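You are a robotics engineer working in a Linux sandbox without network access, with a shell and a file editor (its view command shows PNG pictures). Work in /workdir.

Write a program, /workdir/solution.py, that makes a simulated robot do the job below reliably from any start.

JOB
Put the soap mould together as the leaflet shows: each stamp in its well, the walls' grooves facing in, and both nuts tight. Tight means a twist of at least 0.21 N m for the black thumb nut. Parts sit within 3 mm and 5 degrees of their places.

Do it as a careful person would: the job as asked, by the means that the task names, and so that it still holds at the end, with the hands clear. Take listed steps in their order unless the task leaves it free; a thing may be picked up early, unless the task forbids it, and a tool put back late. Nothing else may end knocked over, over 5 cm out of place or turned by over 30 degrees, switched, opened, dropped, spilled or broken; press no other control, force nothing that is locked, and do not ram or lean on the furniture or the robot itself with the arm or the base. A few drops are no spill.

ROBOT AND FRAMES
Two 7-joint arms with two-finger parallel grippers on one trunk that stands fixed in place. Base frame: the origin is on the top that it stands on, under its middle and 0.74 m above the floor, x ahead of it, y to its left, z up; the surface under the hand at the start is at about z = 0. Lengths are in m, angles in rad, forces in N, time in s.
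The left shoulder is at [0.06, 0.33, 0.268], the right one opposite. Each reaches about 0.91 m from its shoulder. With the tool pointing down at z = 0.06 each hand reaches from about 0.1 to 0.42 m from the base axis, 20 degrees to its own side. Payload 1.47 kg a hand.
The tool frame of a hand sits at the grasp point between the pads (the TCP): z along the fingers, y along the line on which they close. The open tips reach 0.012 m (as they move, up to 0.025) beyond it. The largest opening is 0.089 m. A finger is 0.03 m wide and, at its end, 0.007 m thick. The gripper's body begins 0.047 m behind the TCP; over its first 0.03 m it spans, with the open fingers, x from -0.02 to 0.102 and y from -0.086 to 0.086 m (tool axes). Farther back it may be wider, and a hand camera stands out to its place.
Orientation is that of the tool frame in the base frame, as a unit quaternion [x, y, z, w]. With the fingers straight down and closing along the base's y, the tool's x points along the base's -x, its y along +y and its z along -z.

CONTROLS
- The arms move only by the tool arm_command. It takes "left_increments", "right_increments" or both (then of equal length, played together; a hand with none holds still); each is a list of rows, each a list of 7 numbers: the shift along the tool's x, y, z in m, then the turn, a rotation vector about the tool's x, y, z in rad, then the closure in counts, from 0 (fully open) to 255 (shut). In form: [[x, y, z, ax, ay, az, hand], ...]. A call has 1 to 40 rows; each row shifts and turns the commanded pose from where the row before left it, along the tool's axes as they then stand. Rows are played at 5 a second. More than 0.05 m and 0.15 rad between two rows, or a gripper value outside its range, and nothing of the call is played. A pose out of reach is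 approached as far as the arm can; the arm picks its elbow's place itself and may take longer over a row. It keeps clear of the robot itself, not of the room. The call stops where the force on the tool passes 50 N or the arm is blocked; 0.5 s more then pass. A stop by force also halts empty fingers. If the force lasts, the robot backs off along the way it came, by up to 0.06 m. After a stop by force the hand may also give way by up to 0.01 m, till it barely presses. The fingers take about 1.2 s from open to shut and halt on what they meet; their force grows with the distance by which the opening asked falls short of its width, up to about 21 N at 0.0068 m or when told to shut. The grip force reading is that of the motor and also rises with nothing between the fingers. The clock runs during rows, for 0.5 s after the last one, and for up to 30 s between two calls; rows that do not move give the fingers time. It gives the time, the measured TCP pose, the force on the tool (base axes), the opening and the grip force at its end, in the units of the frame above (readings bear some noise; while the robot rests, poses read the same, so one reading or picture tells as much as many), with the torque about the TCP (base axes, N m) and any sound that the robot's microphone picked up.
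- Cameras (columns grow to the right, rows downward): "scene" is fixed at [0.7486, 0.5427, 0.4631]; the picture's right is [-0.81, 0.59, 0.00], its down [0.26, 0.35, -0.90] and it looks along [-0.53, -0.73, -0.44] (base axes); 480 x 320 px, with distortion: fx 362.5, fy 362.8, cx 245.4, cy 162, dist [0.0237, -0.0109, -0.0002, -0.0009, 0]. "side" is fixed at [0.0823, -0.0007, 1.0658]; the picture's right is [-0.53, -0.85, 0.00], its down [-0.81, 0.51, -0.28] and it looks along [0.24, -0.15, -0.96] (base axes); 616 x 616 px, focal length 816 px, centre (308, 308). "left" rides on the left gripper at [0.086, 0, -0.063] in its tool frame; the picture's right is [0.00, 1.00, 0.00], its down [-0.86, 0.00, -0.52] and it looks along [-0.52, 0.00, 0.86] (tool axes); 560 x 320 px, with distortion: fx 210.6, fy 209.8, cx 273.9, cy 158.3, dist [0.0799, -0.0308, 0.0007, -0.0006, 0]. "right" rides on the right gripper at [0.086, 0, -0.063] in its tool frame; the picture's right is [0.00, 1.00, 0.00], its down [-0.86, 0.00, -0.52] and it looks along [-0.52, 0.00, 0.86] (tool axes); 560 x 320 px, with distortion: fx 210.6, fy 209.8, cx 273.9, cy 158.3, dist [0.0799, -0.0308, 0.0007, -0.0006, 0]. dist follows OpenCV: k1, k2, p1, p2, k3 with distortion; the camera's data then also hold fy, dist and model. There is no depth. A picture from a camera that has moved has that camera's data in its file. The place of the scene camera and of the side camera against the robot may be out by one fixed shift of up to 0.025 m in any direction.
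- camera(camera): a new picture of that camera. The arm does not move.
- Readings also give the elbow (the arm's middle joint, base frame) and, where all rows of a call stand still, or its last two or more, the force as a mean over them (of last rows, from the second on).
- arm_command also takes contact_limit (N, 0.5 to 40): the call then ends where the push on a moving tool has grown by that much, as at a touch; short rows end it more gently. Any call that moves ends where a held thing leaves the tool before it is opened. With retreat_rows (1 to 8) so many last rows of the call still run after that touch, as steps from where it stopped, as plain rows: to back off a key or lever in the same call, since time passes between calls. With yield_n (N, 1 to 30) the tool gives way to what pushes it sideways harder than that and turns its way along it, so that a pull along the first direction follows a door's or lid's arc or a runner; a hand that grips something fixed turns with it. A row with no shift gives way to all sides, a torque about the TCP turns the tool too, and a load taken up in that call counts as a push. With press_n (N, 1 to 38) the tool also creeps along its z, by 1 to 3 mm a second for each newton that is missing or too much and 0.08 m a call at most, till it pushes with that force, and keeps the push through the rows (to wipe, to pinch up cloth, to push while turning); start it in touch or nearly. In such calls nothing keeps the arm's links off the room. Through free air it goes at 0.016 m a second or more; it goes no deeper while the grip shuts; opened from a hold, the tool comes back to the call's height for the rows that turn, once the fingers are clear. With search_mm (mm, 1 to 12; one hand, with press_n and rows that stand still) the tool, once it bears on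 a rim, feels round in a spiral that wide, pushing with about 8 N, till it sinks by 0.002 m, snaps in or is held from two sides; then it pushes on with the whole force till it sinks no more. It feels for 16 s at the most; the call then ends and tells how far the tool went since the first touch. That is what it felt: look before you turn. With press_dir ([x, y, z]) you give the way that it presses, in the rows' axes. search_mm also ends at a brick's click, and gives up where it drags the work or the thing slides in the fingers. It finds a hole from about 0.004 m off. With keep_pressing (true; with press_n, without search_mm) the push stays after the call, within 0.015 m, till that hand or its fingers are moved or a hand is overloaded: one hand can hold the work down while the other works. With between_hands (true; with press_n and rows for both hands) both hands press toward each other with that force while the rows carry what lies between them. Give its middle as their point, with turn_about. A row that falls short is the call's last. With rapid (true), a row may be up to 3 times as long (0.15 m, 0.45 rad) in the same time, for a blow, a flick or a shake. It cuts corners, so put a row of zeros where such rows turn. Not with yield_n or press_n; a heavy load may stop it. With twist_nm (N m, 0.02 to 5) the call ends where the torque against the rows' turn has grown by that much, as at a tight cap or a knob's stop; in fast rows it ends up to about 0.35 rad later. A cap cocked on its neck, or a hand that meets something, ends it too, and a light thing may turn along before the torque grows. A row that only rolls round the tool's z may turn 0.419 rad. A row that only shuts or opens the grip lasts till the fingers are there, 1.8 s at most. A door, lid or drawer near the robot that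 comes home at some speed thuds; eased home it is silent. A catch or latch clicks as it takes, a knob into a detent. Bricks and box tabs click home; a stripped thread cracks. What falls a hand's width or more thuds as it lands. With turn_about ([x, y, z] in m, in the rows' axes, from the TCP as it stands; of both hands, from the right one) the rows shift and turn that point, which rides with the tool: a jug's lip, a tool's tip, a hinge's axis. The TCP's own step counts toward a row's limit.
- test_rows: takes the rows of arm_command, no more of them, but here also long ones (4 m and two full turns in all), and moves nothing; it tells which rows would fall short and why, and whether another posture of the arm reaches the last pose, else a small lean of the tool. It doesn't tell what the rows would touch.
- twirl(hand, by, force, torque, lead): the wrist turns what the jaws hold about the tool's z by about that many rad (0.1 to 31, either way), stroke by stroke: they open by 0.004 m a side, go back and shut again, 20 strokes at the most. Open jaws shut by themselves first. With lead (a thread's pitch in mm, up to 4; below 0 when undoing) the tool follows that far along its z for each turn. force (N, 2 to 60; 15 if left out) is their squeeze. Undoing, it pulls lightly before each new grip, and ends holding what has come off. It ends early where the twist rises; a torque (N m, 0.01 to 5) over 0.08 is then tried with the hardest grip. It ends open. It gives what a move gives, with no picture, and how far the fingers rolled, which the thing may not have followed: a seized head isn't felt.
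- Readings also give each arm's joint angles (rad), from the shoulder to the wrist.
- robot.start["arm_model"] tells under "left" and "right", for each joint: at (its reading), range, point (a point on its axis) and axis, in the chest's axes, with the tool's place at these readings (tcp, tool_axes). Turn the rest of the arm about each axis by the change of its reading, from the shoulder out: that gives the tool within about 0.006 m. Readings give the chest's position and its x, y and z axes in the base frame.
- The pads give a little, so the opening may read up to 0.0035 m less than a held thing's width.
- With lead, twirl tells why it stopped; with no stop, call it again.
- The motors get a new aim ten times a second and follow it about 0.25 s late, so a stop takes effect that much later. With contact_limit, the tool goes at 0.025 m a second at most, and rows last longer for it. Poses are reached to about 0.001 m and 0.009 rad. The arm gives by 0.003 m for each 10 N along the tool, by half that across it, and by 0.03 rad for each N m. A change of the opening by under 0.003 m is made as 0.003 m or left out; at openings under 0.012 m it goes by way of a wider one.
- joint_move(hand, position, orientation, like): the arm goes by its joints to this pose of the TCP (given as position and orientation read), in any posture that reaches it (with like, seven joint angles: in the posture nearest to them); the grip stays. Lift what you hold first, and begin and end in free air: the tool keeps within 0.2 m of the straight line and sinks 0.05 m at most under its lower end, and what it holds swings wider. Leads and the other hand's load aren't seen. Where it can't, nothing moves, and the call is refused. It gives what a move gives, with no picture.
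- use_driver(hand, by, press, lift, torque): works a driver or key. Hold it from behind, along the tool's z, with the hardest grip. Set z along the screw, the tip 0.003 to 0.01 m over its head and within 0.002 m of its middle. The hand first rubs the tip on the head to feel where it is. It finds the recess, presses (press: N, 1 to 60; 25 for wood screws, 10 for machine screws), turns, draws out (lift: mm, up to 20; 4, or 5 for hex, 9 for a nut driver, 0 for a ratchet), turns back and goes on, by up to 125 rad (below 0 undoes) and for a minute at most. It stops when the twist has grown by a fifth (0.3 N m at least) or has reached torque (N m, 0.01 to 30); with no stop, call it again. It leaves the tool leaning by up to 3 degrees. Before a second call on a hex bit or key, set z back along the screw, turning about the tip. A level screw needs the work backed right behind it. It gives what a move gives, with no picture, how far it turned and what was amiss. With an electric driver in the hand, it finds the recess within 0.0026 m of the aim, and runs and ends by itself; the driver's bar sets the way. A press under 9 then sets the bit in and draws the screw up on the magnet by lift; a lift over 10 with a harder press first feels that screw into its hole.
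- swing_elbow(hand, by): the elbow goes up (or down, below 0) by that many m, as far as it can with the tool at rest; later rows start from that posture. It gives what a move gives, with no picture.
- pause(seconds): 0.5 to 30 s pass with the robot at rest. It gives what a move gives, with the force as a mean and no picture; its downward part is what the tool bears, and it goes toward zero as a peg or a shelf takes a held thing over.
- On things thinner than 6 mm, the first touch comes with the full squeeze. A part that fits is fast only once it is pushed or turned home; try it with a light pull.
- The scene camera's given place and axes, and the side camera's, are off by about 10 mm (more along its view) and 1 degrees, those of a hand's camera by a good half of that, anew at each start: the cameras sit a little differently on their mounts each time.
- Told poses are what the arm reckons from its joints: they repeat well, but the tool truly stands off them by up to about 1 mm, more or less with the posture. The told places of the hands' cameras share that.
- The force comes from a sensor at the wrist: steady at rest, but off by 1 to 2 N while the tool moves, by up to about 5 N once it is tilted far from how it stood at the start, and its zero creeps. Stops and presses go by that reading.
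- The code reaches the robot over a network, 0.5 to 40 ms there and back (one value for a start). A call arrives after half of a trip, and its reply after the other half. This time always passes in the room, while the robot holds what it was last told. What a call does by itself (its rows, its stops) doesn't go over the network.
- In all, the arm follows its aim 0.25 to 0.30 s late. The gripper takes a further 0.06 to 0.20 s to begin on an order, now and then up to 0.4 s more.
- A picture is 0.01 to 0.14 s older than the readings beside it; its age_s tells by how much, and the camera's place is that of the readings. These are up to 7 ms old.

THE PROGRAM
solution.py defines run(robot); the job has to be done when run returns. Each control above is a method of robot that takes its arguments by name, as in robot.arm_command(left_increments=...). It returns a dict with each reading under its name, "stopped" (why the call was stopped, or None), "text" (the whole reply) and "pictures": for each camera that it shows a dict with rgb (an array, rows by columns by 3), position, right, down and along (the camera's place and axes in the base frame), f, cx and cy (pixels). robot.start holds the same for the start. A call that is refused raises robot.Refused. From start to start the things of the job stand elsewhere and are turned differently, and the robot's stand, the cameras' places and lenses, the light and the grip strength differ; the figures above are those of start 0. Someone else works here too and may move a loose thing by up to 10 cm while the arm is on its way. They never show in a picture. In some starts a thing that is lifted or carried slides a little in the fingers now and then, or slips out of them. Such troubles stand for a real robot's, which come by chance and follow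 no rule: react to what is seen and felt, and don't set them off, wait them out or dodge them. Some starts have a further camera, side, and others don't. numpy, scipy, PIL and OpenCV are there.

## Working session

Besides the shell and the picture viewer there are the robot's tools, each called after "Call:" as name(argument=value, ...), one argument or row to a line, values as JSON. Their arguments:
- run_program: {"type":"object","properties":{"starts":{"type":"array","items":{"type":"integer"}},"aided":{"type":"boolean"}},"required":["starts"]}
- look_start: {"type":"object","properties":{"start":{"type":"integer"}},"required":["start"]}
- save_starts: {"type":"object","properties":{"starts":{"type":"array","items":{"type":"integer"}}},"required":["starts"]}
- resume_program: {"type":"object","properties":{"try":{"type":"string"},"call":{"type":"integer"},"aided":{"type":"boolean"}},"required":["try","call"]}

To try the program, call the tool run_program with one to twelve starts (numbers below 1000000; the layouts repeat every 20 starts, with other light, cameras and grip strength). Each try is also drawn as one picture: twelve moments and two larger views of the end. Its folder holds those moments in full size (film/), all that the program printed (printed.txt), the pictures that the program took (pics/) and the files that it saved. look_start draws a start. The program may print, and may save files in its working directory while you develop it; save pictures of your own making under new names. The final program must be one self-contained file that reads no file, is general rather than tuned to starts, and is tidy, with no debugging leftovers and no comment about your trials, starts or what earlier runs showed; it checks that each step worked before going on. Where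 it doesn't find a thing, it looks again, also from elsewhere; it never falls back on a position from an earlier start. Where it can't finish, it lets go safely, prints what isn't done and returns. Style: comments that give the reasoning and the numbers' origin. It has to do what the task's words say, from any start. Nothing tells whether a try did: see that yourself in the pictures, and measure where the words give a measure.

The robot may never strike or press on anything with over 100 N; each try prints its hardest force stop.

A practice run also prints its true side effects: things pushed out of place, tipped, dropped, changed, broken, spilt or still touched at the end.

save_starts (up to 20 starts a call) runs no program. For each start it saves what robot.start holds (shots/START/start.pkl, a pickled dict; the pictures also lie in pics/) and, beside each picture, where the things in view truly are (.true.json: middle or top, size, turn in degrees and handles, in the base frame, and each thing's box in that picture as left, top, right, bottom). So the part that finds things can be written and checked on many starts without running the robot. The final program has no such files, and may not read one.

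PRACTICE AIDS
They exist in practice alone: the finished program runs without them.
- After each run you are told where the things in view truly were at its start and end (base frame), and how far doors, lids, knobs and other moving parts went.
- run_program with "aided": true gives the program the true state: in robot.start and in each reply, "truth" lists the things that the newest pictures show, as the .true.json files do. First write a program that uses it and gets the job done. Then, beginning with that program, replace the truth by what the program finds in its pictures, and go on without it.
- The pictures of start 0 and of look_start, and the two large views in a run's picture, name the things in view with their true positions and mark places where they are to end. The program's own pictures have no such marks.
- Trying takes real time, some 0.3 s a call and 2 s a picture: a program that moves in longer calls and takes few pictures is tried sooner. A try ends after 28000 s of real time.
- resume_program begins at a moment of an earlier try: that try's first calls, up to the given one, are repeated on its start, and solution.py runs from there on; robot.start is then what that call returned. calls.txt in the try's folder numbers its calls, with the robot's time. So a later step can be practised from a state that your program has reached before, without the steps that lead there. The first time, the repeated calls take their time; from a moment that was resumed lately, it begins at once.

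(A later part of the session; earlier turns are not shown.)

```bash
cd /workdir && cat src/60_job.py | sed -n 1,380p
```

```text
# --------------------------------------------------------------------------------------
# Keeping track of the table
# --------------------------------------------------------------------------------------

class Bench:
    """What stands where, and how the hands get about and look at it."""

    def __init__(self, robot):
        self.hands = [Hand(robot, "left"), Hand(robot, "right")]
        self.bases = {}         # the base's pose as each hand has it; the arms disagree by up to 2 mm
        self.loose = []         # things that are yet to be fitted
        self.seated = []        # things in the mould, in the base's frame
        self.lost = {}          # for a kind, the place where one of its parts went missing
        self.overview = []      # the latest pictures of the whole table
        self.boards, self.bin = [], []
        self.parked = set()
        # Until the leaflet is found, the hands keep off the far side of the table.
        self.leaflet = [Box.between([540, 800], [-500, 500], [0, 280])]
        self.columns = [Box(shift(*hand.shoulder[:2], 0.16) @ turn(EZ, yaw), [0.058, 0.058, 0.16])
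                        for hand in self.hands for yaw in (0, np.pi / 4)]

    def tall_things(self):
        """What is in the way even at a safe height. The work is laid out to both sides of the leaflet;
        farther out than 0.6 m from that, and than the hands' own starting room, there may be furniture."""
        middle = self.leaflet[0].pose[1, 3]
        bounds = [Box(shift(0.3, side * (max(0.555, side * middle + 0.6) + 0.5), 0.3), [0.6, 0.5, 0.6])
                  for side in (-1, 1)]
        return self.leaflet + self.columns + bounds

    def fitted(self, hand):
        return moved([box for thing in self.seated for box in thing.boxes()], self.bases[hand])

    def mould(self, hand, wells=False):
        """The base and what is in it. With 'wells' the slab ends at their floors, so that stamps fit in."""
        return moved(BASE.boxes[:-1] if wells else BASE.boxes, self.bases[hand]) + self.fitted(hand)

    def clutter(self, but=None):
        return [box for thing in self.loose if thing is not but for box in thing.boxes()]

    def solids(self, hand, but=None):
        return self.boards + self.bin + self.mould(hand) + self.clutter(but)

    def missing(self, kind):
        return len(kind.seats) - sum(thing.kind is kind for thing in self.loose + self.seated)

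    def lose(self, thing):
        self.loose.remove(thing)
        self.lost[thing.kind] = thing.place

    def nearer_hand(self, point):
        return min(self.hands, key=lambda hand: hand.radius(point))

    def park(self, hand, obstacles=()):
        if hand not in self.parked:
            hand.travel(pointing_down([0.27, 0.44 * hand.side, 0.36], 0), self.tall_things() + list(obstacles))
            self.parked.add(hand)

    def go(self, hand, pose, like=None):
        """Takes a hand to a pose, with the other one out of the way."""
        for other in self.hands:
            if other is not hand:
                self.park(other)
        self.parked.discard(hand)
        hand.travel(pose, self.tall_things(), like)

    def viewpoints(self, hand, point, yaw, lean, distance, aside):
        """Poses that show a point and that the hand can take, the nearest to the wished way first."""
        obstacles = self.tall_things()
        changes = itertools.product((0, -25, 25, -50, 50), (0, -10, 10, -20, 20, 30), (0, 50), (0, 40, 80), (0, 40))
        for swing, tip, farther, ahead, inwards in sorted(changes, key=lambda change: np.abs(change) @ [2, 2, 1, 1, 1]):
            pose = looking(point, yaw + swing * DEG, lean + tip * DEG, distance + farther * MM)
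            pose = hand.over(shift(ahead * MM, -hand.side * inwards * MM) @ pose @ shift(y=aside))
            right, down, along = apply(inv(pose @ CAMERA_IN_TOOL), point)
            if (abs(right) < 0.6 * along and -0.45 * along < down < 0.25 * along    # lower down are the fingers
                    and clearance(moved(hand.boxes(), pose), obstacles) > 0.015 and hand.posture(pose) is not None):
                yield pose

    def view(self, hand, point, yaw, lean, distance, aside=0.0):
        """A picture of a point, as a list of one or none."""
        if hand.closure and not hand.load:
            hand.rise()
            hand.open_to(WIDE)
        for pose in itertools.islice(self.viewpoints(hand, point, yaw, lean, distance, aside), 5):
            try:
                self.go(hand, pose)
            except Blocked:
                dev("no view", pose)  # dev
                continue
            hand.move(pose, settle=1)
            return [hand.look()]
        return []

    def inspect(self, hand, point, distance=0.22):
        """Two pictures of a place from different sides, which together tell its depth."""
        first = self.view(hand, point, hand.bearing(point) + hand.side * 28 * DEG, 10 * DEG, distance)
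        yaw = yaw_of(first[0].tool) if first else hand.bearing(point)
        return first + self.view(hand, point, yaw - hand.side * 56 * DEG, 10 * DEG, distance)

    def circle(self, hand, point):
        """Pictures of a place from all round."""
        return [view for yaw in (120, 40, -40, -120)
                for view in self.view(hand, point, hand.bearing(point) + hand.side * yaw * DEG, 8 * DEG, 0.24)]

    def survey(self, hands, vary=0):
        """Pictures of each hand's half of the table; 'vary' gives other viewpoints."""
        stations = ((0.42, 0.42, 0, 31), (0.24, 0.42, 0, 10), (0.30, 0.34, 90, 15), (0.44, 0.22, 0, 31),
                    (0.24, 0.20, 0, 10), (0.30, 0.18, -90, 15), (0.36, 0.0, 0, 25))
        return [view for hand in hands for x, y, yaw, lean in stations
                for view in self.view(hand, np.array([x - 0.03 * vary, hand.side * (y - 0.04 * vary), 0]),
                                      hand.side * (yaw - 35 * vary) * DEG, lean * DEG, 0.31 - 0.03 * vary)]

    def get_bearings(self):
        """Finds the base, calibrates both cameras on it, and finds the leaflet and the parts."""
        for hand in sorted(self.hands, key=lambda hand: -abs(hand.pose[1, 3])):
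            self.park(hand)
        for vary in range(3):
            self.overview = self.survey(self.hands, vary)
            base = find_base(self.overview)
            dev("rough base", base.pose, base.support)  # dev
            if base and base.support > PLAUSIBLE:
                self.bases = {}
                self.overview += [view for hand in self.hands[::-1] for view in self.calibrate(hand, base.pose, vary)]
                # If the hands disagree, the base was moved between their looks.
                if len(self.bases) == 2 and distance(*self.bases.values()) < 8 * MM:
                    break
        else:
            raise Impasse("the base was not found")
        leaflet = find_leaflet(self.overview)
        if leaflet is not None:
            self.leaflet = moved(LEAFLET.boxes, leaflet)
        dev("leaflet", leaflet)  # dev
        self.read_overview()

    def read_overview(self, thorough=False):
        self.boards = find_fixture(self.overview, RACK, FELT) + find_fixture(self.overview, TRAY, FELT)
        self.bin = find_fixture(self.overview, BIN, BIN_TOP) or self.bin
        self.take_stock(Search(self.overview, thorough=thorough), KINDS, PLAUSIBLE if thorough else DOUBTFUL)

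    def calibrate(self, hand, base, vary):
        """Views from all round tell the camera's offset from the base's place; two of them are off
        to the side, which shows how the camera is turned."""
        stations = ((-120, 0, 0), (-50, 20, 0.04), (10, 0, 0), (60, 20, -0.04), (100, 0, 0))
        views = [view for yaw, lean, aside in stations for view in self.view(
            hand, np.r_[base[:2, 3], BASE_TOP], hand.side * (yaw + 10 * vary) * DEG, lean * DEG, 0.23, aside)]
        hand.mount = np.eye(4)
        found = calibrate(hand, views, base) if len(views) > 2 else None
        dev("calibration", found and found.support)  # dev
        if found and found.support > SURE:
            # Both ends of the base are alike; its x shall point to the robot's right.
            self.bases[hand] = levelled(found.pose, BASE_TOP) @ turn(EZ, np.pi * (base[1, 0] > 0))
            dev("base", hand.name, self.bases[hand], found.support, "mount", hand.mount)  # dev
        else:
            hand.mount = np.eye(4)      # a wrong mount would spoil the next search as well
        return views

    def sight_base(self, views):
        """The base's pose in pictures. If it is not where it was, it is looked for and None is given."""
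        hand, known = views[0].hand, self.bases[views[0].hand]
        screens = self.fitted(hand) + [box for view in views for box in moved(hand.held(), view.tool)]
        # The base's bevel gives a second edge close by, so short searches from several starts are safest.
        spread = [2 * MM, 2 * MM, 0.1 * MM, 0.02 * DEG, 0.02 * DEG, 0.5 * DEG]
        fits = [fit(views, BASE, known @ shift(x * MM, y * MM), spread, (2.5, 2, 1.5), screens)
                for x in (0, -2.5, 2.5) for y in (0, -2.5, 2.5)]
        found = max(fits, key=lambda found: found.support + 0.04 * (found is fits[0]))
        dev("  base", inv(known) @ found.pose, found.support, found.count, fits[0].support)  # dev
        if found.support > 0.5:
            if distance(known, found.pose, 0.15) > 1.5 * MM:
                self.shift_base(hand, found.pose)
            return levelled(found.pose, BASE_TOP)
        for vary in range(3):
            views = self.survey([hand], vary - 1) if vary else views + self.inspect(hand, known[:3, 3], 0.3)
            rough = find_base(views)
            found = rough and fit(views, BASE, levelled(rough.pose, BASE_TOP), LEVEL)
            dev("  base anew", found and found.pose, found and found.support)  # dev
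            if found and found.support > PLAUSIBLE:
                self.shift_base(hand, found.pose @ turn(EZ, np.pi * (found.pose[:3, 0] @ known[:3, 0] < 0)))
                return None
        raise Mishap("the base is not to be seen")

    def shift_base(self, hand, pose):
        change = levelled(pose, BASE_TOP) @ inv(self.bases[hand])
        self.bases = {other: change @ base for other, base in self.bases.items()}

    def take_stock(self, search, kinds, least=PLAUSIBLE):
        """Adds what is missing of these kinds to the loose things."""
        barren = self.bin + [box.grown(-0.01) for box in self.tall_things()]
        for kind in filter(self.missing, kinds) if search.views else ():
            others = self.mould(search.views[0].hand, wells=True) + barren + self.clutter()
            found = [thing for thing in search.find(kind, self.missing(kind), others) if thing.quality > least]
            dev("found", kind.name, self.missing(kind), *[x for thing in found for x in (thing.pose, thing.quality)])  # dev
            self.loose += found

    def refresh(self, views, point):
        """Checks the things around a point against new pictures, and looks for those that are gone."""
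        gone = []
        for thing in self.loose[:]:
            if np.linalg.norm((thing.place - point)[:2]) < 0.09 + thing.kind.length / 2:
                seen = examine(views, thing.kind, thing.pose, [3 * MM] * 3 + [4 * DEG] * 3,
                               self.mould(views[0].hand, wells=True) + self.clutter(thing), (4, 3, 2, 1.5))
                if seen.quality < SURE: dev("  refresh", thing.kind.name, seen.pose, seen.quality, seen.count)  # dev
                if seen.quality > PLAUSIBLE:
                    thing.pose, thing.quality = seen.pose, seen.quality
                elif seen.count > 15 or np.allclose(thing.place, point):
                    self.lose(thing)
                    gone.append(thing.kind)
        if gone:
            self.take_stock(Search(views, around(point, gone)), [kind for kind in KINDS if kind in gone])

    def recover(self, kind):
        """Looks from all round at where a part went missing, and then at the mould; gives the last pictures."""
        place, middle, views = self.lost.pop(kind), self.bases[self.hands[0]][:3, 3], []
        for point in (np.r_[place[:2].clip(*TABLE.T), 0.02], middle):
            if self.missing(kind):
                views = self.circle(self.nearer_hand(point), point)
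                self.take_stock(Search(views, around(point, [kind]), thorough=True), [kind], least_quality(kind))
        return views

    def measure(self, thing, views, afresh=False):
        """Fits a thing closely. A pose in which it lies square on something is the likelier one."""
        kind, hand, reaches = thing.kind, views[0].hand, (4, 3, 2, 1.5, 1.5)
        others = self.mould(hand, wells=True) + self.clutter(thing)
        free = examine(views, kind, thing.pose, [3 * MM] * 3 + [5 * DEG] * 3, others, reaches)
        search = Search(views, thorough=True)
        if afresh and kind.round:
            free = max(free, search.tumbled(kind, free.place, others), key=lambda seen: seen.quality)
        elif afresh and free.quality < 0.7:
            free = max(free, *search.slanted(kind, [free.pose], others), key=lambda seen: seen.quality)
        if kind.round:
            free.pose = disc_pose(free)
        under = moved(free.boxes(), shift(z=-0.01))
        floors = {0} | {round(box.top, 4) for box in self.solids(hand, thing) if clearance([box], under) < 0}

        def resting(pose, tilt):
            ways = np.r_[np.c_[pose[:2, :3] * 3 * MM, np.zeros((2, 3))], [np.r_[0, 0, 0, pose[2, :3] * 3 * DEG]]]
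            lifts = [floor - Thing(kind, pose).underside for floor in floors]
            return [examine(views, kind, raised(pose, lift), [0.1 * MM] * 3 + [tilt] * 3, others, reaches, ways)
                    for lift in lifts if abs(lift) < 9 * MM]

        square = resting(squared(free.pose), 0.01 * DEG)
        # A disc is too small for its height to be judged well, but it has to rest on something.
        askew = kind.round and resting(free.pose, 3 * DEG) or [free]
        best = max(square + askew, key=lambda seen: seen.quality + 0.04 * (seen in square))
        dev("  measure", kind.name, free.pose, free.quality, "->", best.pose, best.quality)  # dev
        if kind.round:
            best.pose = disc_pose(best, None if kind is NUT else thing.pose[:3, 2])
        thing.pose, thing.quality = best.pose, best.quality

    def tell_face(self, thing, views):
        """Turns a stamp's pose so that its z is on the side of the motif. One that leans steeply shows
        its face to too few views; it is told once it lies flat."""
        if thing.kind in STAMPS:
            plain = (thing.tilt < 35 * DEG and motif(views, thing) < PLAIN
                     and motif(views + self.circle(views[0].hand, thing.place), thing) < PLAIN)
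            thing.pose = disc_pose(thing, -EZ if plain else EZ)

    def locate(self, kind):
        """A loose thing of a kind, freshly seen, with the pictures of it."""
        mould = self.mould(self.hands[0])
        for vary in range(4):
            if vary:
                self.overview = self.survey(self.hands, vary - 1)
                self.read_overview(thorough=vary == 3)
            for _ in range(3):
                earlier = {lost: self.recover(lost) for lost in list(self.lost)}.get(kind, [])
                things = [thing for thing in self.loose if thing.kind is kind]
                if not things:
                    break
                # What lies on the mould is in the way of the rest.
                thing = min(things, key=lambda thing: (clearance(thing.boxes(), mould) > 2 * MM,
                                                       thing.failures, thing.place[0]))
                hand, point = self.nearer_hand(thing.place), thing.place.copy()
                views = self.inspect(hand, point)
                views += nearest_views([view for view in earlier if view.hand is hand], point)
                if not views:
                    self.lose(thing)
                    continue
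                self.refresh(views, point)
                for thing in self.loose[:]:
                    if thing.kind is kind and np.linalg.norm(thing.place - point) < 0.02:
                        self.measure(thing, views, afresh=True)
                        if thing.quality > (least_quality(kind) if vary < 3 else PLAUSIBLE):
                            self.tell_face(thing, views)
                            return thing, views
                        self.lose(thing)
        raise Impasse(f"a {kind.name} is nowhere to be seen")


# --------------------------------------------------------------------------------------
# The job
# --------------------------------------------------------------------------------------

ATTEMPTS = 8                # for each part, counting those that only turn it or put it within reach
TWIST, PITCH = 0.3, 1.25    # N m, well over the 0.21 asked for; mm, as an M8 thread has
CIRCLES = np.array([0.9, 1.4, 1.9, 2.4, 1.4]) * MM
STROKE = 1.6                # rad; strokes this short keep the camera and the elbow to one side


class Job(Bench):
    def __init__(self, robot):
        super().__init__(robot)
        self.robot = robot
        self.barred = []        # tool poses that turned out to be blocked
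        self.origin = None      # the site that the latest part was taken from

    def free_seats(self, kind):
        return [seat for seat in kind.seats if not any(thing.pose is seat for thing in self.seated)]

    def source(self, thing, hand, rough=False):
        """A thing's site. A rough grip takes it as if it lay square, with fingers opened wide enough for its slant."""
        pose, gaps = thing.pose, [9, 6, 3.5, 2]
        # What a thing lies on is no obstacle, as the fingers stay above its underside anyway.
        obstacles = self.tall_things() + [box for box in self.solids(hand, thing) if box.top > thing.underside + 2 * MM]
        if rough:
            square = Thing(thing.kind, squared(pose))
            # Standing, it is pinched at its top; lying, the fingers have to get down beside its low edge.
            if thing.kind.below_middle(square.pose) > 0.6 * thing.kind.size.min():
                top = square.pose[2, :3] * 0.3 * thing.kind.size[1:].max()
                pose = shift(*apply(thing.pose, top) - apply(square.pose, top)) @ square.pose
            else:
                pose = raised(square.pose, thing.underside - square.underside)
            gaps = [16, 12] + gaps
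        return Site(thing.kind, [pose], obstacles, thing.underside + 0.7 * MM, np.array(gaps) * MM, self.barred,
                    steepest=(42 if thing.kind.round else 50) * DEG, askew=thing.boxes() * rough)

    def target(self, kind, hand, but=None):
        # A nut is let go on the tip of its stud; a stamp may drop the last millimetre into its well.
        poses = [raised(self.bases[hand] @ seat, kind.entry * (kind is NUT)) for seat in self.free_seats(kind)]
        poses = [pose for pose in poses if clearance(moved(kind.shape.boxes, pose), self.clutter(but)) > 0]
        if not poses:
            raise Mishap(f"something lies where the {kind.name} belongs")
        obstacles = self.tall_things() + self.mould(hand, wells=True) + self.clutter(but)
        return Site(kind, poses, obstacles, BASE_TOP - 0.3 * MM, [4 * MM], self.barred, steepest=38 * DEG)

    def spare_sites(self, kind, hand, avoid):
        """Free places among the work to put a part down, the roomiest first."""
        middle = self.leaflet[0].pose[1, 3]
        plan = Plan([], np.eye(4), [(0.13, 0.54), (middle - 0.44, middle + 0.44)], 2 * MM)
        free = np.zeros(plan.grid.shape[:2], np.uint8)
        free[1:-1, 1:-1] = 1
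        obstacles = self.tall_things() + self.solids(hand, avoid)
        for box in obstacles:
            # A part may lie on a board's felt, but not across its edge.
            outline = cv2.convexHull(plan.cells(box.corners())[:, ::-1].copy())
            cv2.drawContours(free, [outline], 0, 0, cv2.FILLED if box.top > FELT + MM else 1)
        room = cv2.distanceTransform(free, cv2.DIST_L2, 3) * plan.pitch
        off_reach = abs(np.linalg.norm((plan.grid - hand.shoulder)[..., :2], axis=-1) - 0.41)
        # A disc that is let go at up to 45 degrees falls flat; from 60 on it stays on its edge.
        tilts = {0: 0, 25: 3, 45: 10, 90: 25, 180: 0} if kind.round else dict.fromkeys((0, 90, 180, 270), 0)
        attitudes = [(turn(EZ, yaw * DEG) @ turn(EX, tilt * DEG), cost)
                     for tilt, cost in tilts.items() for yaw in range(0, 360, 45)]
        for _, spot in plan.peaks((room - 0.05 * off_reach) * (off_reach < 0.14), 0 * room, 0.015, 40, 0.02):
            poses, costs = [], []
            for attitude, cost in attitudes:
                pose = shift(*spot[:2, 3], FELT + kind.below_middle(attitude)) @ attitude
                cells = plan.cells(apply(pose, 1.25 * kind.core)).clip(0, np.array(room.shape) - 1)
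                if room[tuple(cells.T)].min() > 0.008:
                    poses.append(pose), costs.append(cost)
            if poses and not (avoid and np.linalg.norm((spot[:3, 3] - avoid.place)[:2]) < 0.04):
                yield Site(kind, poses, obstacles, FELT + MM, [8 * MM], self.barred, costs)

    def hover(self, hold, tool):
        """Takes a hand above 'tool', which is about the hold's pose. A hold that it can't get to is barred."""
        try:
            self.go(hold.hand, hold.hand.over(tool), hold.joints)
        except Blocked:
            self.barred.append((hold.hand, hold.tool))
            raise

    def pick(self, thing, hold, views, rough=False):
        """Takes a thing with a planned hold, looking again twice on the way down."""
        hand, kind, grip, tool = hold.hand, thing.kind, hold.grip, hold.tool
        own = inv(thing.pose) @ tool
        views = [view for view in views if view.hand is hand]
        hand.rise()
        hand.open_to(hold.opening)
        self.hover(hold, tool)
        if not hand.reaches(tool):
            self.barred.append((hand, tool))
```

```bash
cd /workdir && cat src/60_job.py | sed -n 380,740p
```

```text
            self.barred.append((hand, tool))
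            raise Mishap(f"the {kind.name} is out of reach this way")
        way = way_out(tool)
        clear = max(box.top for box in thing.boxes()) - lowest(moved(finger_boxes(grip.width), tool))
        for height in (0.055, 0.012):
            if not hand.move(shift(*(clear + height) * way) @ tool, settle=2):
                self.barred.append((hand, tool))
                raise Mishap(f"the way to the {kind.name} is blocked")
            views.append(hand.look())
            before = thing.pose
            last = examine(views[-1:], kind, before, [1.5 * MM] * 3 + [1 * DEG] * 3,
                           self.mould(hand, wells=True) + self.clutter(thing), (8, 5, 3, 2))
            dev("  last look", last.place - before[:3, 3], last.quality, last.count)  # dev
            if last.quality < DOUBTFUL or np.linalg.norm(last.place - before[:3, 3]) > 5 * MM:
                raise Mishap(f"the {kind.name} is no longer where it was")
            self.measure(thing, views)
            # A disc's pose says nothing about its turn, and a plate may prove to be the other way round.
            tool = shift(*thing.place - before[:3, 3]) @ tool if kind.round else thing.pose @ own
            if distance(hold.tool, tool) > 6 * MM or thing.pose[:3, 2] @ before[:3, 2] < 0.8:
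                raise Mishap(f"the {kind.name} lies otherwise than it seemed")
        hand.move(shift(*(clear + 4 * MM) * way) @ tool, pace=0.01)
        if not hand.move(tool, pace=0.004, settle=2, contact_limit=4):
            short = (hand.pose - tool)[:3, 3] @ way
            dev("  stopped short", short, hand.reply["stopped"])  # dev
            if short > 0.4 * clear:
                self.barred.append((hand, hold.tool))
                hand.move(shift(*0.03 * way) @ hand.aim)
                raise Mishap(f"the fingers did not get down beside the {kind.name}")
            hand.move(shift(*(short + MM) * way) @ tool, settle=1)
        if min(clear, kind.width + kind.height - grip.width) < 5 * MM:
            # The rounded tips ride over a thin thing unless they graze what it lies on, so they feel for
            # that. They reach farther as they shut.
            hand.move(shift(*-4 * MM * way) @ tool, pace=MM, contact_limit=2)
            dev("  felt", hand.pose[:3, 3] - tool[:3, 3], hand.force)  # dev
            hand.move(raised(hand.pose, tip_reach(grip.width) - tip_reach(hold.opening) - 0.8 * MM), settle=1)
        self.close_on(hand, kind, grip, tool, rough)
        self.loose.remove(thing)
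        if not hand.move(raised(hand.aim, 0.03), pace=0.01, contact_limit=8):
            self.loose.append(thing)
            self.let_go(hand, hold.opening)
            raise Mishap(f"the {kind.name} is caught")
        hand.rise()

    def close_on(self, hand, kind, grip, tool, rough=False):
        """Shuts the fingers on a part for which 'tool' is the grip's pose, and notes how it is held."""
        opening = hand.opening
        hand.open_to(0)
        dev("  shut", hand.opening, hand.force, hand.torque)  # dev
        less, more = (np.inf, np.inf) if rough else (3.5 * MM, 2 * MM)
        if not max(grip.width - less, grip.width / 2) < hand.opening < grip.width + more:
            self.barred.append((hand, tool))
            hand.open_to(opening)
            hand.move(hand.aim @ shift(z=-0.03), pace=0.01)
            raise Mishap(f"the fingers did not get the {kind.name}")
        # The pads centre and square the part; along them it is where the tool truly stood.
        off = six_of(inv(tool) @ hand.pose) * [1, 0, 1, 0, 1, 0]
        hand.load = Load(kind, grip, inv(grip.tool @ step(off)))

    def seat(self, hand):
        """Puts the load into a free seat and lets go of it there; gives that seat."""
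        load, kind = hand.load, hand.load.kind
        for attempt in range(4):
            hold = self.target(kind, hand).hold(hand, load.grip)
            if not hold:
                break
            local = inv(self.bases[hand]) @ hold.tool @ inv(load.grip.tool)
            views = self.inspect(hand, self.bases[hand][:3, 3], 0.26) if attempt else []
            self.hover(hold, self.bases[hand] @ local @ inv(load.pose))
            hand.move(hand.aim, settle=1)
            views.append(hand.look())
            if kind is not NUT:
                load.follow(views[-1])
            base = self.sight_base(views)
            if base is not None and (self.set_on_stud if kind is NUT else self.insert)(hand, base @ local):
                self.let_go(hand, hold.opening)
                return min(kind.seats, key=lambda seat: np.linalg.norm((seat - local)[:3, 3]))
            hand.move(raised(hand.aim, 0.02), pace=0.005)
        raise Mishap(f"the {kind.name} did not go into its seat")

    def insert(self, hand, pose):
        """Feels the load down to a pose; tells whether it may be let go there.

        The guides leave 0.6 mm a side, less than the arm's steps, so where the part catches it is
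        rubbed round in small circles. From about 3 N at its end, a plate swings in the fingers.
        """
        load, kind, entry = hand.load, hand.load.kind, hand.load.kind.entry
        hand.move(raised(pose, entry + 0.01) @ inv(load.pose), pace=0.02, settle=2)
        free = hand.force
        if load.follow(hand.look()):
            hand.move(raised(pose, entry + 0.01) @ inv(load.pose), settle=2)
        tool, level, blocked, rounds = pose @ inv(load.pose), np.inf, False, 0
        for _ in range(12):
            if not blocked:
                hand.move(raised(tool, -6 * MM), MM, contact_limit=1.5 if level == np.inf else 2)
                dev("  feed", hand.pose[:3, 3] - tool[:3, 3], hand.force - free, hand.torque, bool(hand.reply["stopped"]))  # dev
                height = (hand.pose - tool)[2, 3]
                if height < 2.5 * MM:
                    return True
                rounds, level = rounds * (height > level - 3 * MM), height
            # Deep in its guides a part has little room, and it may be home already.
            if rounds >= (2 if level < 0.01 and not kind.round else len(CIRCLES)):
                break
            if (rounds % 2 or level < entry - 5 * MM) and not kind.round and load.follow(hand.look()):
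                break
            # Eight rows make a circle. The later rounds also turn the part to and fro by about the arm's step.
            middle, radius = raised(tool, level - 1.8 * MM), CIRCLES[rounds]
            hand.play([shift(radius * np.cos(k * np.pi / 4), radius * np.sin(k * np.pi / 4), max(0, 0.8 - k / 10) * MM)
                       @ turned_about(middle, pose[:3, 3], bool(rounds) * 0.4 * DEG * np.sin(k * np.pi / 8))
                       for k in range(1, 17)] + [middle] * 3)
            rounds += 1
            dev("  rubbed", radius, hand.pose[:3, 3] - tool[:3, 3], hand.force - free, hand.torque)  # dev
            # A side force that is more than friction comes from the guides and points to their middle.
            aside = (hand.force - free) * [1, 1, 0]
            if np.linalg.norm(aside) > 2:
                pose, tool, middle = (shift(*unit(aside) * min(np.linalg.norm(aside) / 4, 1.5) * MM) @ some
                                      for some in (pose, tool, middle))
                hand.move(middle, settle=2)
                dev("  aside", hand.pose[:3, 3] - tool[:3, 3], hand.force - free, hand.torque)  # dev
            blocked = (hand.force - free)[2] > 1.5
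        # Whether a part that got this far is caught, or has sunk in the fingers and is home, shows once it is let go.
        return level < 0.01

    def set_on_stud(self, hand, pose):
        """Feels a nut down onto its stud; tells whether it may be let go there.

        The thread takes it from 2 mm off, but as the fingers shut, its flutes may roll it along them by
        up to 4 mm. In a picture that looks just like sinking in the fingers; the touch tells which it is.
        """
        tool = pose @ inv(hand.load.pose)
        hand.move(raised(tool, 0.014), pace=0.02, settle=2)
        view = hand.look()
        known, seen = (apply(view.tool, held[:3, 3]) for held in (hand.load.pose, hand.load.seen_in(view)))
        sight, sunk = unit(seen - view.pose[:3, 3]), known[2] - seen[2]
        hand.move(raised(tool, -6 * MM), MM, contact_limit=1.5)
        height = (hand.pose - tool)[2, 3]
        unexplained = sunk - np.median([sunk, 0, height * (abs(height) > 1.5 * MM)])
        rolled = unexplained * sight / sight[2] * [1, 1, 0]
        dev("  on stud", hand.pose[:3, 3] - tool[:3, 3], hand.force, sunk, rolled)  # dev
        # A pixel covers 0.6 mm there.
        if 0.8 * MM / abs(sight[2]) < np.linalg.norm(rolled) < 5 * MM:
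            hand.move(shift(*-rolled) @ raised(hand.aim, MM), settle=1)
            hand.move(shift(*-rolled) @ raised(tool, -6 * MM), MM, contact_limit=1.5)
            dev("  on stud", hand.pose[:3, 3] - tool[:3, 3], hand.force)  # dev
        return height < 0.01

    def let_go(self, hand, opening):
        hand.open_to(opening)
        hand.move(shift(*0.03 * way_out(hand.aim)) @ hand.aim, pace=0.01)

    def put_down(self, hold):
        """Sets the load down by touch, on the table or on felt."""
        hand, load = hold.hand, hold.hand.load
        tool = hold.tool @ inv(hold.grip.tool) @ inv(load.pose)
        self.hover(hold, tool)
        hand.move(raised(tool, 0.012), pace=0.005, settle=2, contact_limit=2.5)
        hand.move(raised(tool, -FELT - 8 * MM), pace=1.5 * MM, contact_limit=2.5)
        self.loose.append(Thing(load.kind, hand.pose @ load.pose))
        self.let_go(hand, hold.opening)

    def unload(self, hand):
        """Frees a hand of a part that it could not fit."""
        for site in itertools.chain(self.spare_sites(hand.load.kind, hand, None), [self.origin]):
            hold = site.hold(hand, hand.load.grip)
            if hold:
                return self.put_down(hold)
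        raise Impasse(f"there is no place to put the {hand.load.kind.name} down")

    def hand_over(self, take, leave, tool, pose):
        """Passes the load to the other hand, whose 'tool' pose on the part is given."""
        giver, taker, kind = take.hand, leave.hand, take.hand.load.kind
        self.go(giver, pose @ inv(giver.load.pose))
        taker.open_to(leave.grip.width + 0.02)
        self.parked.discard(taker)
        part = giver.pose @ giver.load.pose
        taker.travel(part @ tool @ shift(z=-0.07), self.tall_things() + moved(giver.boxes(), giver.pose))
        views = []
        for back in (0.07, 0.035):
            taker.move(part @ tool @ shift(z=-back), settle=2)
            views.append(taker.look())
            seen = fit(views, kind.shape, part, [3 * MM] * 3 + [2 * DEG] * 3, (10, 7, 5, 3, 2, 1.5),
                       moved(gripper_boxes(giver.opening), giver.pose))
            dev("  offered", inv(giver.pose @ giver.load.pose) @ seen.pose, seen.support, seen.count)  # dev
            if seen.support > DOUBTFUL:
                part = seen.pose
        if not taker.move(part @ tool, pace=0.004, settle=2, contact_limit=4):
            dev("  taker stopped", taker.reply["text"])  # dev
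            taker.move(taker.aim @ shift(z=-0.07))
            raise Mishap(f"the hands could not pass the {kind.name}")
        self.close_on(taker, kind, leave.grip, part @ tool)
        giver.open_to(take.opening)
        giver.move(giver.aim @ shift(z=-0.07), pace=0.015)
        self.park(giver, moved(taker.boxes(), taker.pose))

    def stroke_starts(self, seat, left, opening):
        """The holds from which a hand can twirl a nut that is 'left' above its seat."""
        for hand, yaw in itertools.product(self.hands, np.arange(0, 360, 15) * DEG):
            # The tips go 11 mm down the nut's side, and so stay 6 mm above the bar.
            place = (self.bases[hand] @ seat)[:3, 3] + (left + NUT.height / 2 - 11 * MM + tip_reach(NUT.width)) * EZ
            tools = [pointing_down(place, yaw - part * STROKE) for part in (0, 0.5, 1)]
            room = min(clearance(moved(gripper_boxes(opening), tool), self.tall_things()) for tool in tools)
            if room <= 0.005 or is_barred(self.barred, hand, tools[0]):
                continue
            postures = [hand.posture(tool) for tool in tools]
            if all(joints is not None for joints in postures) and postures[0][6] < postures[2][6]:
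                swivel = max(abs(joints[2]) for joints in postures)
                cost = abs(postures[1][6]) + 0.05 / room + 6 * swivel + (hand in self.parked)
                yield Hold(hand, None, tools[0], opening, cost, postures[0])

    def tighten(self, seat, left):
        """Runs a nut down the thread that is left; gives the hand that did it and whether the twist was reached."""
        opening = NUT.width + 0.014
        hold = min(self.stroke_starts(seat, left, opening), key=lambda hold: hold.cost, default=None)
        if not hold:
            raise Impasse("no hand can turn a nut on its stud")
        hand, start = hold.hand, hold.tool
        hand.rise()
        hand.open_to(opening)
        self.hover(hold, start)
        if not hand.move(start, pace=0.005, settle=1, contact_limit=4):
            return hand, False
        # 8 mm of thread take 40 rad; half as much again allows for a late bite.
        rolled, tight = 0.0, False
        for _ in range(int(60 / STROKE)):
            hand.move(raised(start, -min(left, rolled * PITCH * MM / (2 * np.pi))))
            reply = hand.twirl(by=STROKE, lead=PITCH, torque=TWIST)
            rolled += reply.get("fingers rolled", 0)
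            if reply["stopped"]:
                tight = "torque asked for" in reply["stopped"]
                break
        dev("  twirl", rolled, hand.pose[:3, 3] - start[:3, 3], hand.force, hand.joints, reply["stopped"])  # dev
        self.let_go(hand, opening)
        return hand, tight

    def sits(self, thing, hand, seat, above=0.0):
        """Whether a thing was seen in a seat, or up to so far above it, within the 3 mm and 5 degrees allowed."""
        offs = [inv(self.bases[hand] @ seat) @ thing.pose @ alike for alike in thing.kind.alike]
        return thing.quality > DOUBTFUL and any(
            np.linalg.norm(off[:3, 3] - np.clip(off[2, 3], 0, above) * EZ) < 2.8 * MM
            and min(off[2, 2], 1 if thing.kind.round else off[0, 0]) > np.cos(4.5 * DEG) for off in offs)

    def check(self, hand, kind, seat):
        """Looks from three sides at a part that was let go in a seat; gives it as it is seen."""
        pose = self.bases[hand] @ seat
        hand.move(raised(hand.aim, 0.04), settle=2)
        views = [hand.look()] + self.inspect(hand, pose[:3, 3], 0.19)
        seen = examine(views, kind, pose, [3 * MM] * 3 + [4 * DEG] * 3, self.mould(hand, wells=True), (4, 3, 2, 1.5))
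        dev("  check", kind.name, inv(pose) @ seen.pose, seen.quality, seen.count)  # dev
        if seen.quality > DOUBTFUL:
            self.tell_face(seen, views)
        return seen

    def fetch(self, thing, views):
        """Takes a thing; gives the hand that holds it fit for its seat, or None if it was only moved."""
        kind, near = thing.kind, views[0].hand
        hands = sorted(self.hands, key=lambda hand: hand is not near)
        grips, source, target = grips_of(kind), self.source(thing, near), self.target(kind, near, thing)
        self.origin = source
        way = direct_way(hands[:1], grips, source, target) or direct_way(hands[1:], grips, source, target)
        if way:
            take, leave = way
            dev("direct", kind.name, take.hand.name, take.grip.tool, take.opening, take.cost, take.joints, leave.cost)  # dev
            self.pick(thing, take, views)
            return take.hand
        # A disc on its edge is laid flat first, which also shows which way up it is.
        way = thing.pose[2, 2] < (-0.7 if kind.round else 0.7) and handover_way(hands, grips, source, target)
        if way:
            take, leave, tool, pose = way
            dev("handover", kind.name, take.hand.name, take.grip.tool, tool, pose)  # dev
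            self.pick(thing, take, views)
            self.hand_over(take, leave, tool, pose)
            return leave.hand
        # Else it is moved to where there is room, or failing that, so are its nearest neighbours.
        gaps = {other: clearance(other.boxes(), thing.boxes()) for other in self.loose if other is not thing}
        for other in [thing] + sorted((other for other in gaps if gaps[other] < 0.03), key=gaps.get):
            if self.set_aside(other, hands, views):
                return None
        raise Mishap(f"there is no way to take the {kind.name} where it lies")

    def set_aside(self, thing, hands, views):
        """Takes a thing to a free place, if there is a way to."""
        for rough, hand in itertools.product((False, True), hands):
            self.origin = self.source(thing, views[0].hand, rough)
            for site in itertools.islice(self.spare_sites(thing.kind, hand, thing), 4):
                way = direct_way([hand], grips_of(thing.kind), self.origin, site)
                if way:
                    dev("spare", thing.kind.name, rough, way[0].grip.tool, way[0].tool, way[0].opening, way[1].tool)  # dev
                    self.pick(thing, way[0], views, rough)
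                    self.put_down(way[1])
                    return True
        return False

    def fit_part(self, kind):
        """One attempt at bringing a part of a kind into the mould."""
        for hand in self.hands:
            if hand.load:
                self.unload(hand)
        # Failing again and again, a thing may lie otherwise than it seemed.
        for thing in [thing for thing in self.loose if thing.kind is kind and thing.failures > 1]:
            self.lose(thing)
        thing, views = self.locate(kind)
        thing.failures += 1
        hand, left = views[0].hand, NUT.entry * (kind is NUT)
        # An earlier attempt may have left it in place after all, or part of the way down its thread.
        seat = next((seat for seat in self.free_seats(kind) if self.sits(thing, hand, seat, left)), None)
        if seat is None:
            hand = self.fetch(thing, views)
            if not hand:
                return
            seat = self.seat(hand)
            # It counts as loose until it has been seen to sit right.
            thing.pose = raised(self.bases[hand] @ seat, left)
            self.loose.append(thing)
        else:
            left = np.clip(thing.place[2] - BASE_TOP - seat[2, 3], 0, left)
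        hand, tight = self.tighten(seat, left) if kind is NUT else (hand, True)
        seen = self.check(hand, kind, seat)
        thing.pose = seen.pose
        if not (tight and self.sits(seen, hand, seat)):
            raise Mishap(f"the {kind.name} does not sit right" if tight else "the nut is not tight")
        self.loose.remove(thing)
        self.seated.append(Thing(kind, seat))

    def assemble(self):
        self.get_bearings()
        for kind in KINDS:
            for _ in range(ATTEMPTS * len(kind.seats)):
                try:
                    if self.free_seats(kind):
                        self.fit_part(kind)
                except (Mishap, self.robot.Refused) as mishap:
                    print(f"Trying again: {mishap}.")
                    dev("MISHAP", mishap, getattr(mishap, "pose", ""))  # dev
                    if isinstance(mishap, Slip):
                        self.lost[mishap.kind] = mishap.pose[:3, 3]
            if self.free_seats(kind):
                raise Impasse(f"a {kind.name} could not be fitted")

    def withdraw(self):
        for hand in sorted(self.hands, key=lambda hand: not hand.load):
            try:
                if hand.load:
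                    self.unload(hand)
                self.park(hand)
            except (Mishap, Impasse, self.robot.Refused) as trouble:
                print(f"The {hand.name} hand stays where it is: {trouble}.")


def run(robot):
    robot = recorder(robot)  # dev
    job = Job(robot)
    try:
        job.assemble()
    except (Mishap, Impasse, robot.Refused) as trouble:
        missing = [f"{len(job.free_seats(kind))} x {kind.name}" for kind in KINDS if job.free_seats(kind)]
        print(f"Giving up: {trouble}. Not fitted: {', '.join(missing)}.")
    else:
        print("The mould is together and both nuts are tight.")
    job.withdraw()
```

```bash
cd /workdir && cat dev.py; cat src/16_parts.py; grep -n "def motif" -A45 src/30_find.py
```

```text
import pickle, time, os, glob, numpy as np
LIMIT=2000; SECONDS=9000
class End(BaseException): pass
class Recorder:
    """Wraps the robot; logs every call. With a replay list, the first calls are answered from an earlier log."""
    def __init__(s,robot,replay=None,write=True):
        s.r=robot; s.replay=replay or []; s.Refused=robot.Refused; s.n=0; s.t0=time.time()
        s.start=s.replay[0][2] if s.replay else robot.start
        s.f=open('log.pkl' if write else os.devnull,'wb'); pickle.dump(('start',{},s.start),s.f)
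    def __getattr__(s,name):
        def call(**kw):
            s.n+=1
            if s.n>LIMIT or time.time()-s.t0>SECONDS: dev('GUARD'); raise SystemExit('guard')
            if s.n<len(s.replay):
                nm,k,r=s.replay[s.n]
                if nm!=name or set(k)!=set(kw): dev('REPLAY MISMATCH',nm,list(k),name,list(kw)); raise End()
                pickle.dump((nm,k,r),s.f)
                if 'refused' in r: raise s.Refused(r['refused'])
                return r
            try: r=getattr(s.r,name)(**kw)
            except s.Refused as e:
                pickle.dump((name,kw,{'refused':str(e)}),s.f); s.f.flush(); raise
            pickle.dump((name,kw,r),s.f); s.f.flush()
            if r.get('sound'): dev('SOUND',r['sound'])
            return r
        return call
class Dropper:
    """Test harness: lets a carried part fall now and then, the way a slip would."""
    def __init__(s,rec,most):
        s.rec=rec; s.start=rec.start; s.Refused=rec.Refused; s.left=most; s.last=rec.start; s.shut={}; s.fresh={}
        s.rng=np.random.default_rng(int(abs(np.sum(rec.start['pictures']['left']['rgb'][::7,::7].astype(int)))))
    def __getattr__(s,name):
        def call(**kw):
            if name=='joint_move' and s.fresh.pop(kw['hand'],None) and s.left:
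                h=kw['hand']; w=s.last[h+'_opening']
                p=0.16 if w>0.033 else 0.35 if w>0.02 else 0.4 if w>0.012 else 0.25 if w>0.006 else 0.33
                if w>0.002 and s.rng.random()<p:
                    s.left-=1; u=min(1,s.rng.uniform(-0.2,1.3)); dev('INJECT',w,u)
                    if u==1: s.rec.joint_move(**kw)
                    elif u>0:
                        a,b=np.array(s.last[h+'_position']),np.array(kw['position']); near=u<0.5
                        try: s.rec.joint_move(hand=h,position=[*((1-u)*a+u*b)[:2],max(a[2],b[2])],like=s.last[h+'_joint angles'] if near else kw['like'],orientation=s.last[h+'_orientation'] if near else kw['orientation'])
                        except s.Refused: pass
                    c=int(np.interp(w+0.012,[0.0,0.0101,0.0187,0.0367,0.0538],[255,225,200,150,100]))
                    s.rec.arm_command(**{h+'_increments':[[0]*6+[c]]})
                    r=dict(s.rec.arm_command(**{h+'_increments':[[0]*6+[255]]})); r['stopped']='the held thing left the tool'; s.last=r
                    return r
            r=getattr(s.rec,name)(**kw)
            if name=='arm_command':
                (key,rows),=[(k,v) for k,v in kw.items() if k.endswith('increments')]; h=key.split('_')[0]; shut=rows[-1][6]==255
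                if shut!=s.shut.get(h): s.fresh[h]=shut
                s.shut[h]=shut
            if 'left_opening' in r: s.last=r
            return r
        return call
class NoRobot:
    class Refused(Exception): pass
    def __getattr__(s,name): raise End()
def read(path,most=10**9):
    if not os.path.isdir(path): path=glob.glob(f'/workdir/runs/{path}*')[0]
    out=[]
    with open(path+'/log.pkl','rb') as f:
        while len(out)<=most:
            try: out.append(pickle.load(f))
            except Exception: break
    return out
_rec=None; _f=None; quiet=False
def recorder(robot):
    global _rec,_f
    if isinstance(robot,Recorder): _rec=robot; return robot
    replay=None
    if robot.start['t']>1:
        run,n=open('/workdir/replay.txt').read().split(); replay=read(run,int(n))
    _rec=Recorder(robot,replay); _f=open('dev.txt','w')
    return Dropper(_rec,int(open('/workdir/inject.txt').read())) if os.path.exists('/workdir/inject.txt') else _rec
def offline(run,most=10**9): return recorder(Recorder(NoRobot(),read(run,most),write=False))
def fmt(a):
    if isinstance(a,np.ndarray) and a.shape==(4,4):
        R=a[:3,:3]; yaw=np.degrees(np.arctan2(R[1,0],R[0,0])); pitch=-np.degrees(np.arcsin(np.clip(R[2,0],-1,1))); roll=np.degrees(np.arctan2(R[2,1],R[2,2]))
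        return '<%.1f %.1f %.1f|r%.1f p%.1f y%.1f>'%(*a[:3,3]*1000,roll,pitch,yaw)
    if isinstance(a,np.ndarray):
        if len(a)==3 and 0<abs(a).max()<0.045: return '['+' '.join('%.1f'%(x*1000) for x in a)+']m'
        return '['+' '.join('%.2f'%x for x in a)+']'
    if isinstance(a,(float,np.floating)): return '%.4f'%a if abs(a)<0.1 else '%.2f'%a
    return str(a)
def dev(*a):
    line=' '.join(fmt(x) for x in a)
    if _f: _f.write(f'{_rec.n} {line}\n'); _f.flush()
    elif not quiet: print(_rec.n if _rec else '',line)

CUT = 2.6       # half the width of a groove or slot


def plate_shape(length, thickness, grooves=(), slots=(), slot_side=1):
    """A wall or divider, 40 high, about its middle. Grooves are on +y; slots reach half way."""
    a, b, shape = length / 2, thickness / 2, Shape(1.5)
    for up in (-1, 1):
        z, face = 20 * up, up * EZ
        through = list(slots) if up == slot_side else []
        for side in (-1, 1):
            cuts = through + list(grooves if side > 0 else [])
            ends = [-a] + [x + s * CUT for x in cuts for s in (-1, 1)] + [a]
            for begin, end in zip(ends[::2], ends[1::2]):
                shape.line([begin, side * b, z], [end, side * b, z], face, side * EY, 0.4)
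            shape.line([side * a, -b, z], [side * a, b, z], face, side * EX, 1.5)
            shape.line([up * a, side * b, -20], [up * a, side * b, 20], up * EX, side * EY, 0.6)
            for x in grooves:
                shape.line([x + side * CUT, b - 4, z], [x + side * CUT, b, z], face, face, 1.5)
            for x in through:
                shape.line([x + side * CUT, -b, z], [x + side * CUT, b, z], face, face, 1.5)
            for x in slots:
                shape.line([x + up * CUT, side * b, 0], [x + up * CUT, side * b, 20 * slot_side],
                           side * EY, side * EY, 0.6)
        for x in grooves:
            shape.line([x - CUT, b - 4, z], [x + CUT, b - 4, z], face, face)
            shape.line([x + up * CUT, b, -20], [x + up * CUT, b, 20], EY, EY, 0.6)
    shape.boxes = [Box.between([-a, a], [-b, b], [-20, 20])]
    return shape


def disc_shape(radius, low, high):
    shape = Shape(1.5)
    shape.circle([0, 0, low], radius, -EZ, outer=True)
    shape.circle([0, 0, high], radius, EZ, outer=True)
    # Three boxes turned against each other stand for the round.
    box = Box.between([-0.93 * radius, 0.93 * radius], [-radius / 2, radius / 2], [low, high])
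    shape.boxes = [box.moved(turn(EZ, angle * DEG)) for angle in (0, 60, 120)]
    return shape


HUB_RADIUS, HUB_HEIGHT = 9, 5


def nut_shape():
    """A fluted wheel with a hub under it. In the hand's shadow, the hole is all that stands out."""
    shape = disc_shape(14.5, HUB_HEIGHT - 8.5, 8.5)
    shape.screens = [box.grown(-MM) for box in shape.boxes]
    shape.circle([0, 0, -8.5], HUB_RADIUS, -EZ, outer=True)
    for up in (-1, 1):
        shape.circle([0, 0, up * 8.5], 3.8, up * EZ, weight=2.5)
    shape.boxes.append(Box.between([-8, 8], [-8, 8], [-8.5, 0]))
    return shape


def bar_shape():
    shape = Shape(2)
    for up in (-1, 1):
        for side in (-1, 1):
            shape.line([-121, side * 7, 6 * up], [121, side * 7, 6 * up], up * EZ, side * EY, 0.5)
            shape.circle([side * STUD_X, 0, 6 * up], 13, up * EZ, outer=True,
                         arc=(-145, 145) if side > 0 else (35, 325))
            shape.circle([side * STUD_X, 0, 6 * up], 4.6, up * EZ, weight=1.5)
    shape.boxes = [Box.between([-121, 121], [-7, 7], [-6, 6]),
                   Box.between([-145, -119], [-12, 12], [-6, 6]), Box.between([119, 145], [-12, 12], [-6, 6])]
    return shape


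class Kind:
    """A sort of part, with its frame in its middle.

    'colour' has the ranges of hue (degrees), saturation (%) and value that it shows in light and
    shade. A half turn about an axis in 'same' changes nothing, one about 'twin' only its grooves,
    slots or hub. Its 'seats' are x, y, z and yaw on the base; it meets its guides 'entry' above them.
    """

    def __init__(self, name, size, shape, colour, seats, entry, same=(), twin=None):
        self.name, self.shape, self.colour, self.entry = name, shape, np.array(colour, float), entry * MM
        self.size = self.length, self.width, self.height = np.array(size) * MM
        self.seats = [shift(x * MM, y * MM, z * MM) @ turn(EZ, yaw * DEG) for x, y, z, yaw in seats]
        self.round = self.length == self.width
        self.twins = [np.eye(4)] + ([] if twin is None else [turn(twin, np.pi)])
        self.alike = [np.eye(4)] + [turn(axis, np.pi) for axis in same]
        if self.round:
            self.alike = [turn(EZ, yaw * DEG) for yaw in range(0, 360, 15)]
        # Points just inside the solid, where its colour is to be seen.
        t = np.linspace(-1, 1, 12, endpoint=False)
        x, y = (0.3 * np.cos(np.pi * t), 0.3 * np.sin(np.pi * t)) if self.round else (0.4 * t, 0 * t)
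        self.core = np.array([(a * self.length, b * self.width, side * (self.height / 2 - 1.5 * MM))
                              for a, b in zip(x, y) for side in (-1, 1)])

    def coloured(self, rgb):
        hue, saturation, value = np.moveaxis(cv2.cvtColor(np.float32(rgb), cv2.COLOR_RGB2HSV), -1, 0)
        # In the dark, grain and a colour cast make anything look saturated, so there it counts for less.
        saturation = 100 * saturation * value / (value + 30)
        low, high = self.colour.T
        return (((hue - low[0]) % 360 <= high[0] - low[0]) & (low[1] <= saturation)
                & (saturation <= high[1]) & (low[2] <= value) & (value <= high[2]))

    def below_middle(self, pose):
        """How far the part reaches under its middle."""
        return -(self.shape.rows[:, :3] @ pose[2, :3]).min()


def stamp_kind(name, colour, x):
    seats = [(x, side * WELL_Y, 14.5 / 2 - WELL_DEPTH, 0) for side in (-1, 1)]
    return Kind(name + " stamp", (36, 36, 14.5), disc_shape(17.75, -7.25, 7.25), colour, seats, WELL_DEPTH)


# The leaflet has the lavender stamps on the left, the pine in the middle and the honey on the right.
STAMPS = [stamp_kind("lavender", [(245, 345), (13, 50), (30, 255)], -WELL_X),
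          stamp_kind("pine", [(70, 160), (19, 55), (20, 190)], 0),
          stamp_kind("honey", [(31, 58), (45, 100), (55, 255)], WELL_X)]
WOOD = [(18, 50), (14, 58), (40, 255)]
LONG_WALL = Kind("long wall", (180, 10, 40), plate_shape(180, 10, grooves=(-31, 31)), WOOD,
                 [(0, -57, 20, 0), (0, 57, 20, 180)], POST_TOP, same=[EY], twin=EZ)
SHORT_WALL = Kind("short wall", (102, 10, 40), plate_shape(102, 10, grooves=(0,)), WOOD,
                  [(96, 0, 20, 90), (-96, 0, 20, -90)], POST_TOP, same=[EY], twin=EZ)
LONG_DIVIDER = Kind("long divider", (189, 4, 40), plate_shape(189, 4, slots=(-31, 31)), [(0, 360), (0, 36), (75, 255)],
                    [(0, 0, 20, 0)], 40, same=[EZ], twin=EX)
CROSS_DIVIDER = Kind("cross divider", (111, 4, 40), plate_shape(111, 4, slots=(0,), slot_side=-1),
                     [(195, 235), (11, 60), (40, 255)], [(31, 0, 20, 90), (-31, 0, 20, 90)], 40, same=[EZ], twin=EX)
BAR = Kind("clamp bar", (290, 14, 12), bar_shape(), [(-15, 11), (24, 100), (50, 255)],
           [(0, 0, 46, 0)], STUD_TOP - 40, same=[EX, EY, EZ])
NUT = Kind("thumb nut", (30, 30, 17), nut_shape(), [(0, 360), (0, 30), (0, 130)],
           [(side * STUD_X, 0, 52 + 17 / 2, 0) for side in (-1, 1)], STUD_TOP - 52, twin=EX)
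WALLS = [LONG_WALL, SHORT_WALL]
KINDS = STAMPS + WALLS + [LONG_DIVIDER, CROSS_DIVIDER, BAR, NUT]     # in the leaflet's order
142:def motif(views, stamp):
143-    """How well the fine dark lines on a stamp's upper face correlate in the two views that agree best.
144-    In one view, grain or the hand's shadow may look like such lines, but they do not stay in place."""
145-    x, y = np.meshgrid(*[np.arange(-17, 17.1, 0.5) * MM] * 2)
146-    pose = disc_pose(stamp, EZ)
147-    grid, inner = np.float32(apply(pose, np.stack([x, y, 0 * x + 6.5 * MM], -1))), np.hypot(x, y) < 12 * MM
148-    patterns = []
149-    for view in views:
150-        image, seen = view.from_above(grid)
151-        if seen[inner].all() and unit(view.pose[:3, 3] - stamp.place) @ pose[:3, 2] > 0.5:
152-            # Petals are outlined by lines under 4 mm wide; the edges of shadows leave no trace in this.
153-            lines = cv2.morphologyEx(cv2.GaussianBlur(np.log(image.mean(-1) + 5), (0, 0), 1.4), cv2.MORPH_BLACKHAT,
154-                                     cv2.getStructuringElement(cv2.MORPH_ELLIPSE, (9, 9)))[inner]
155-            # A pattern fainter than one grey level in 400 counts for less.
156-            patterns.append((lines - lines.mean()) / np.hypot(lines.std(), 1 / 400))
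157-    dev("  motif", len(patterns), np.sort([np.mean(a * b) for a, b in itertools.combinations(patterns, 2)])[-4:] * 100)  # dev
158-    return max((np.mean(first * second) for first, second in itertools.combinations(patterns, 2)), default=0)
159-
160-
161-def close_to(place, kind, boxes):
162-    """The boxes that might hide some of a part at a place."""
163-    return [box for box in boxes
164-            if np.linalg.norm(box.pose[:3, 3] - place) < np.linalg.norm(box.half) + kind.length / 2 + 0.08]
165-
166-
167-def examine(views, kind, start, spread, others=(), reaches=(5, 3.5, 2.5, 2, 1.5), motions=()):
168-    """Fits a part near a start pose, either way round."""
169-    others = close_to(start[:3, 3], kind, others)
170-    fits = [fit(views, kind.shape, start @ twin, spread, reaches, others, motions=motions) for twin in kind.twins]
171-    # Grooves and slots that are there count for a way round, missing ones against it. But a part
172-    # is upside down only if it has fallen.
173-    best = max(fits, key=lambda found: found.support + 0.04 * found.pose[2, 2] if kind.round else
174-               (found.support - PLAUSIBLE) * found.count / (fits[0].count + 1) + 0.0125 * found.pose[2, 2])
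175-    colour = min(1, colour_share(views, kind, best.pose, others) / 0.6)
176-    return Thing(kind, best.pose, best.support * colour, best.count)
177-
178-
179-def least_quality(kind):
180-    """What a close look has to show for a part to be believed. Wooden edges are all over the table."""
181-    return SURE if kind in WALLS else PLAUSIBLE
182-
183-
184-def rests(kind):
185-    """The ways a part may lie, the likelier first: its attitudes and the heights of its top.
186-
187-    It lies on the table or on the felt of the tray or rack, 8 mm higher; the bar also on its
```

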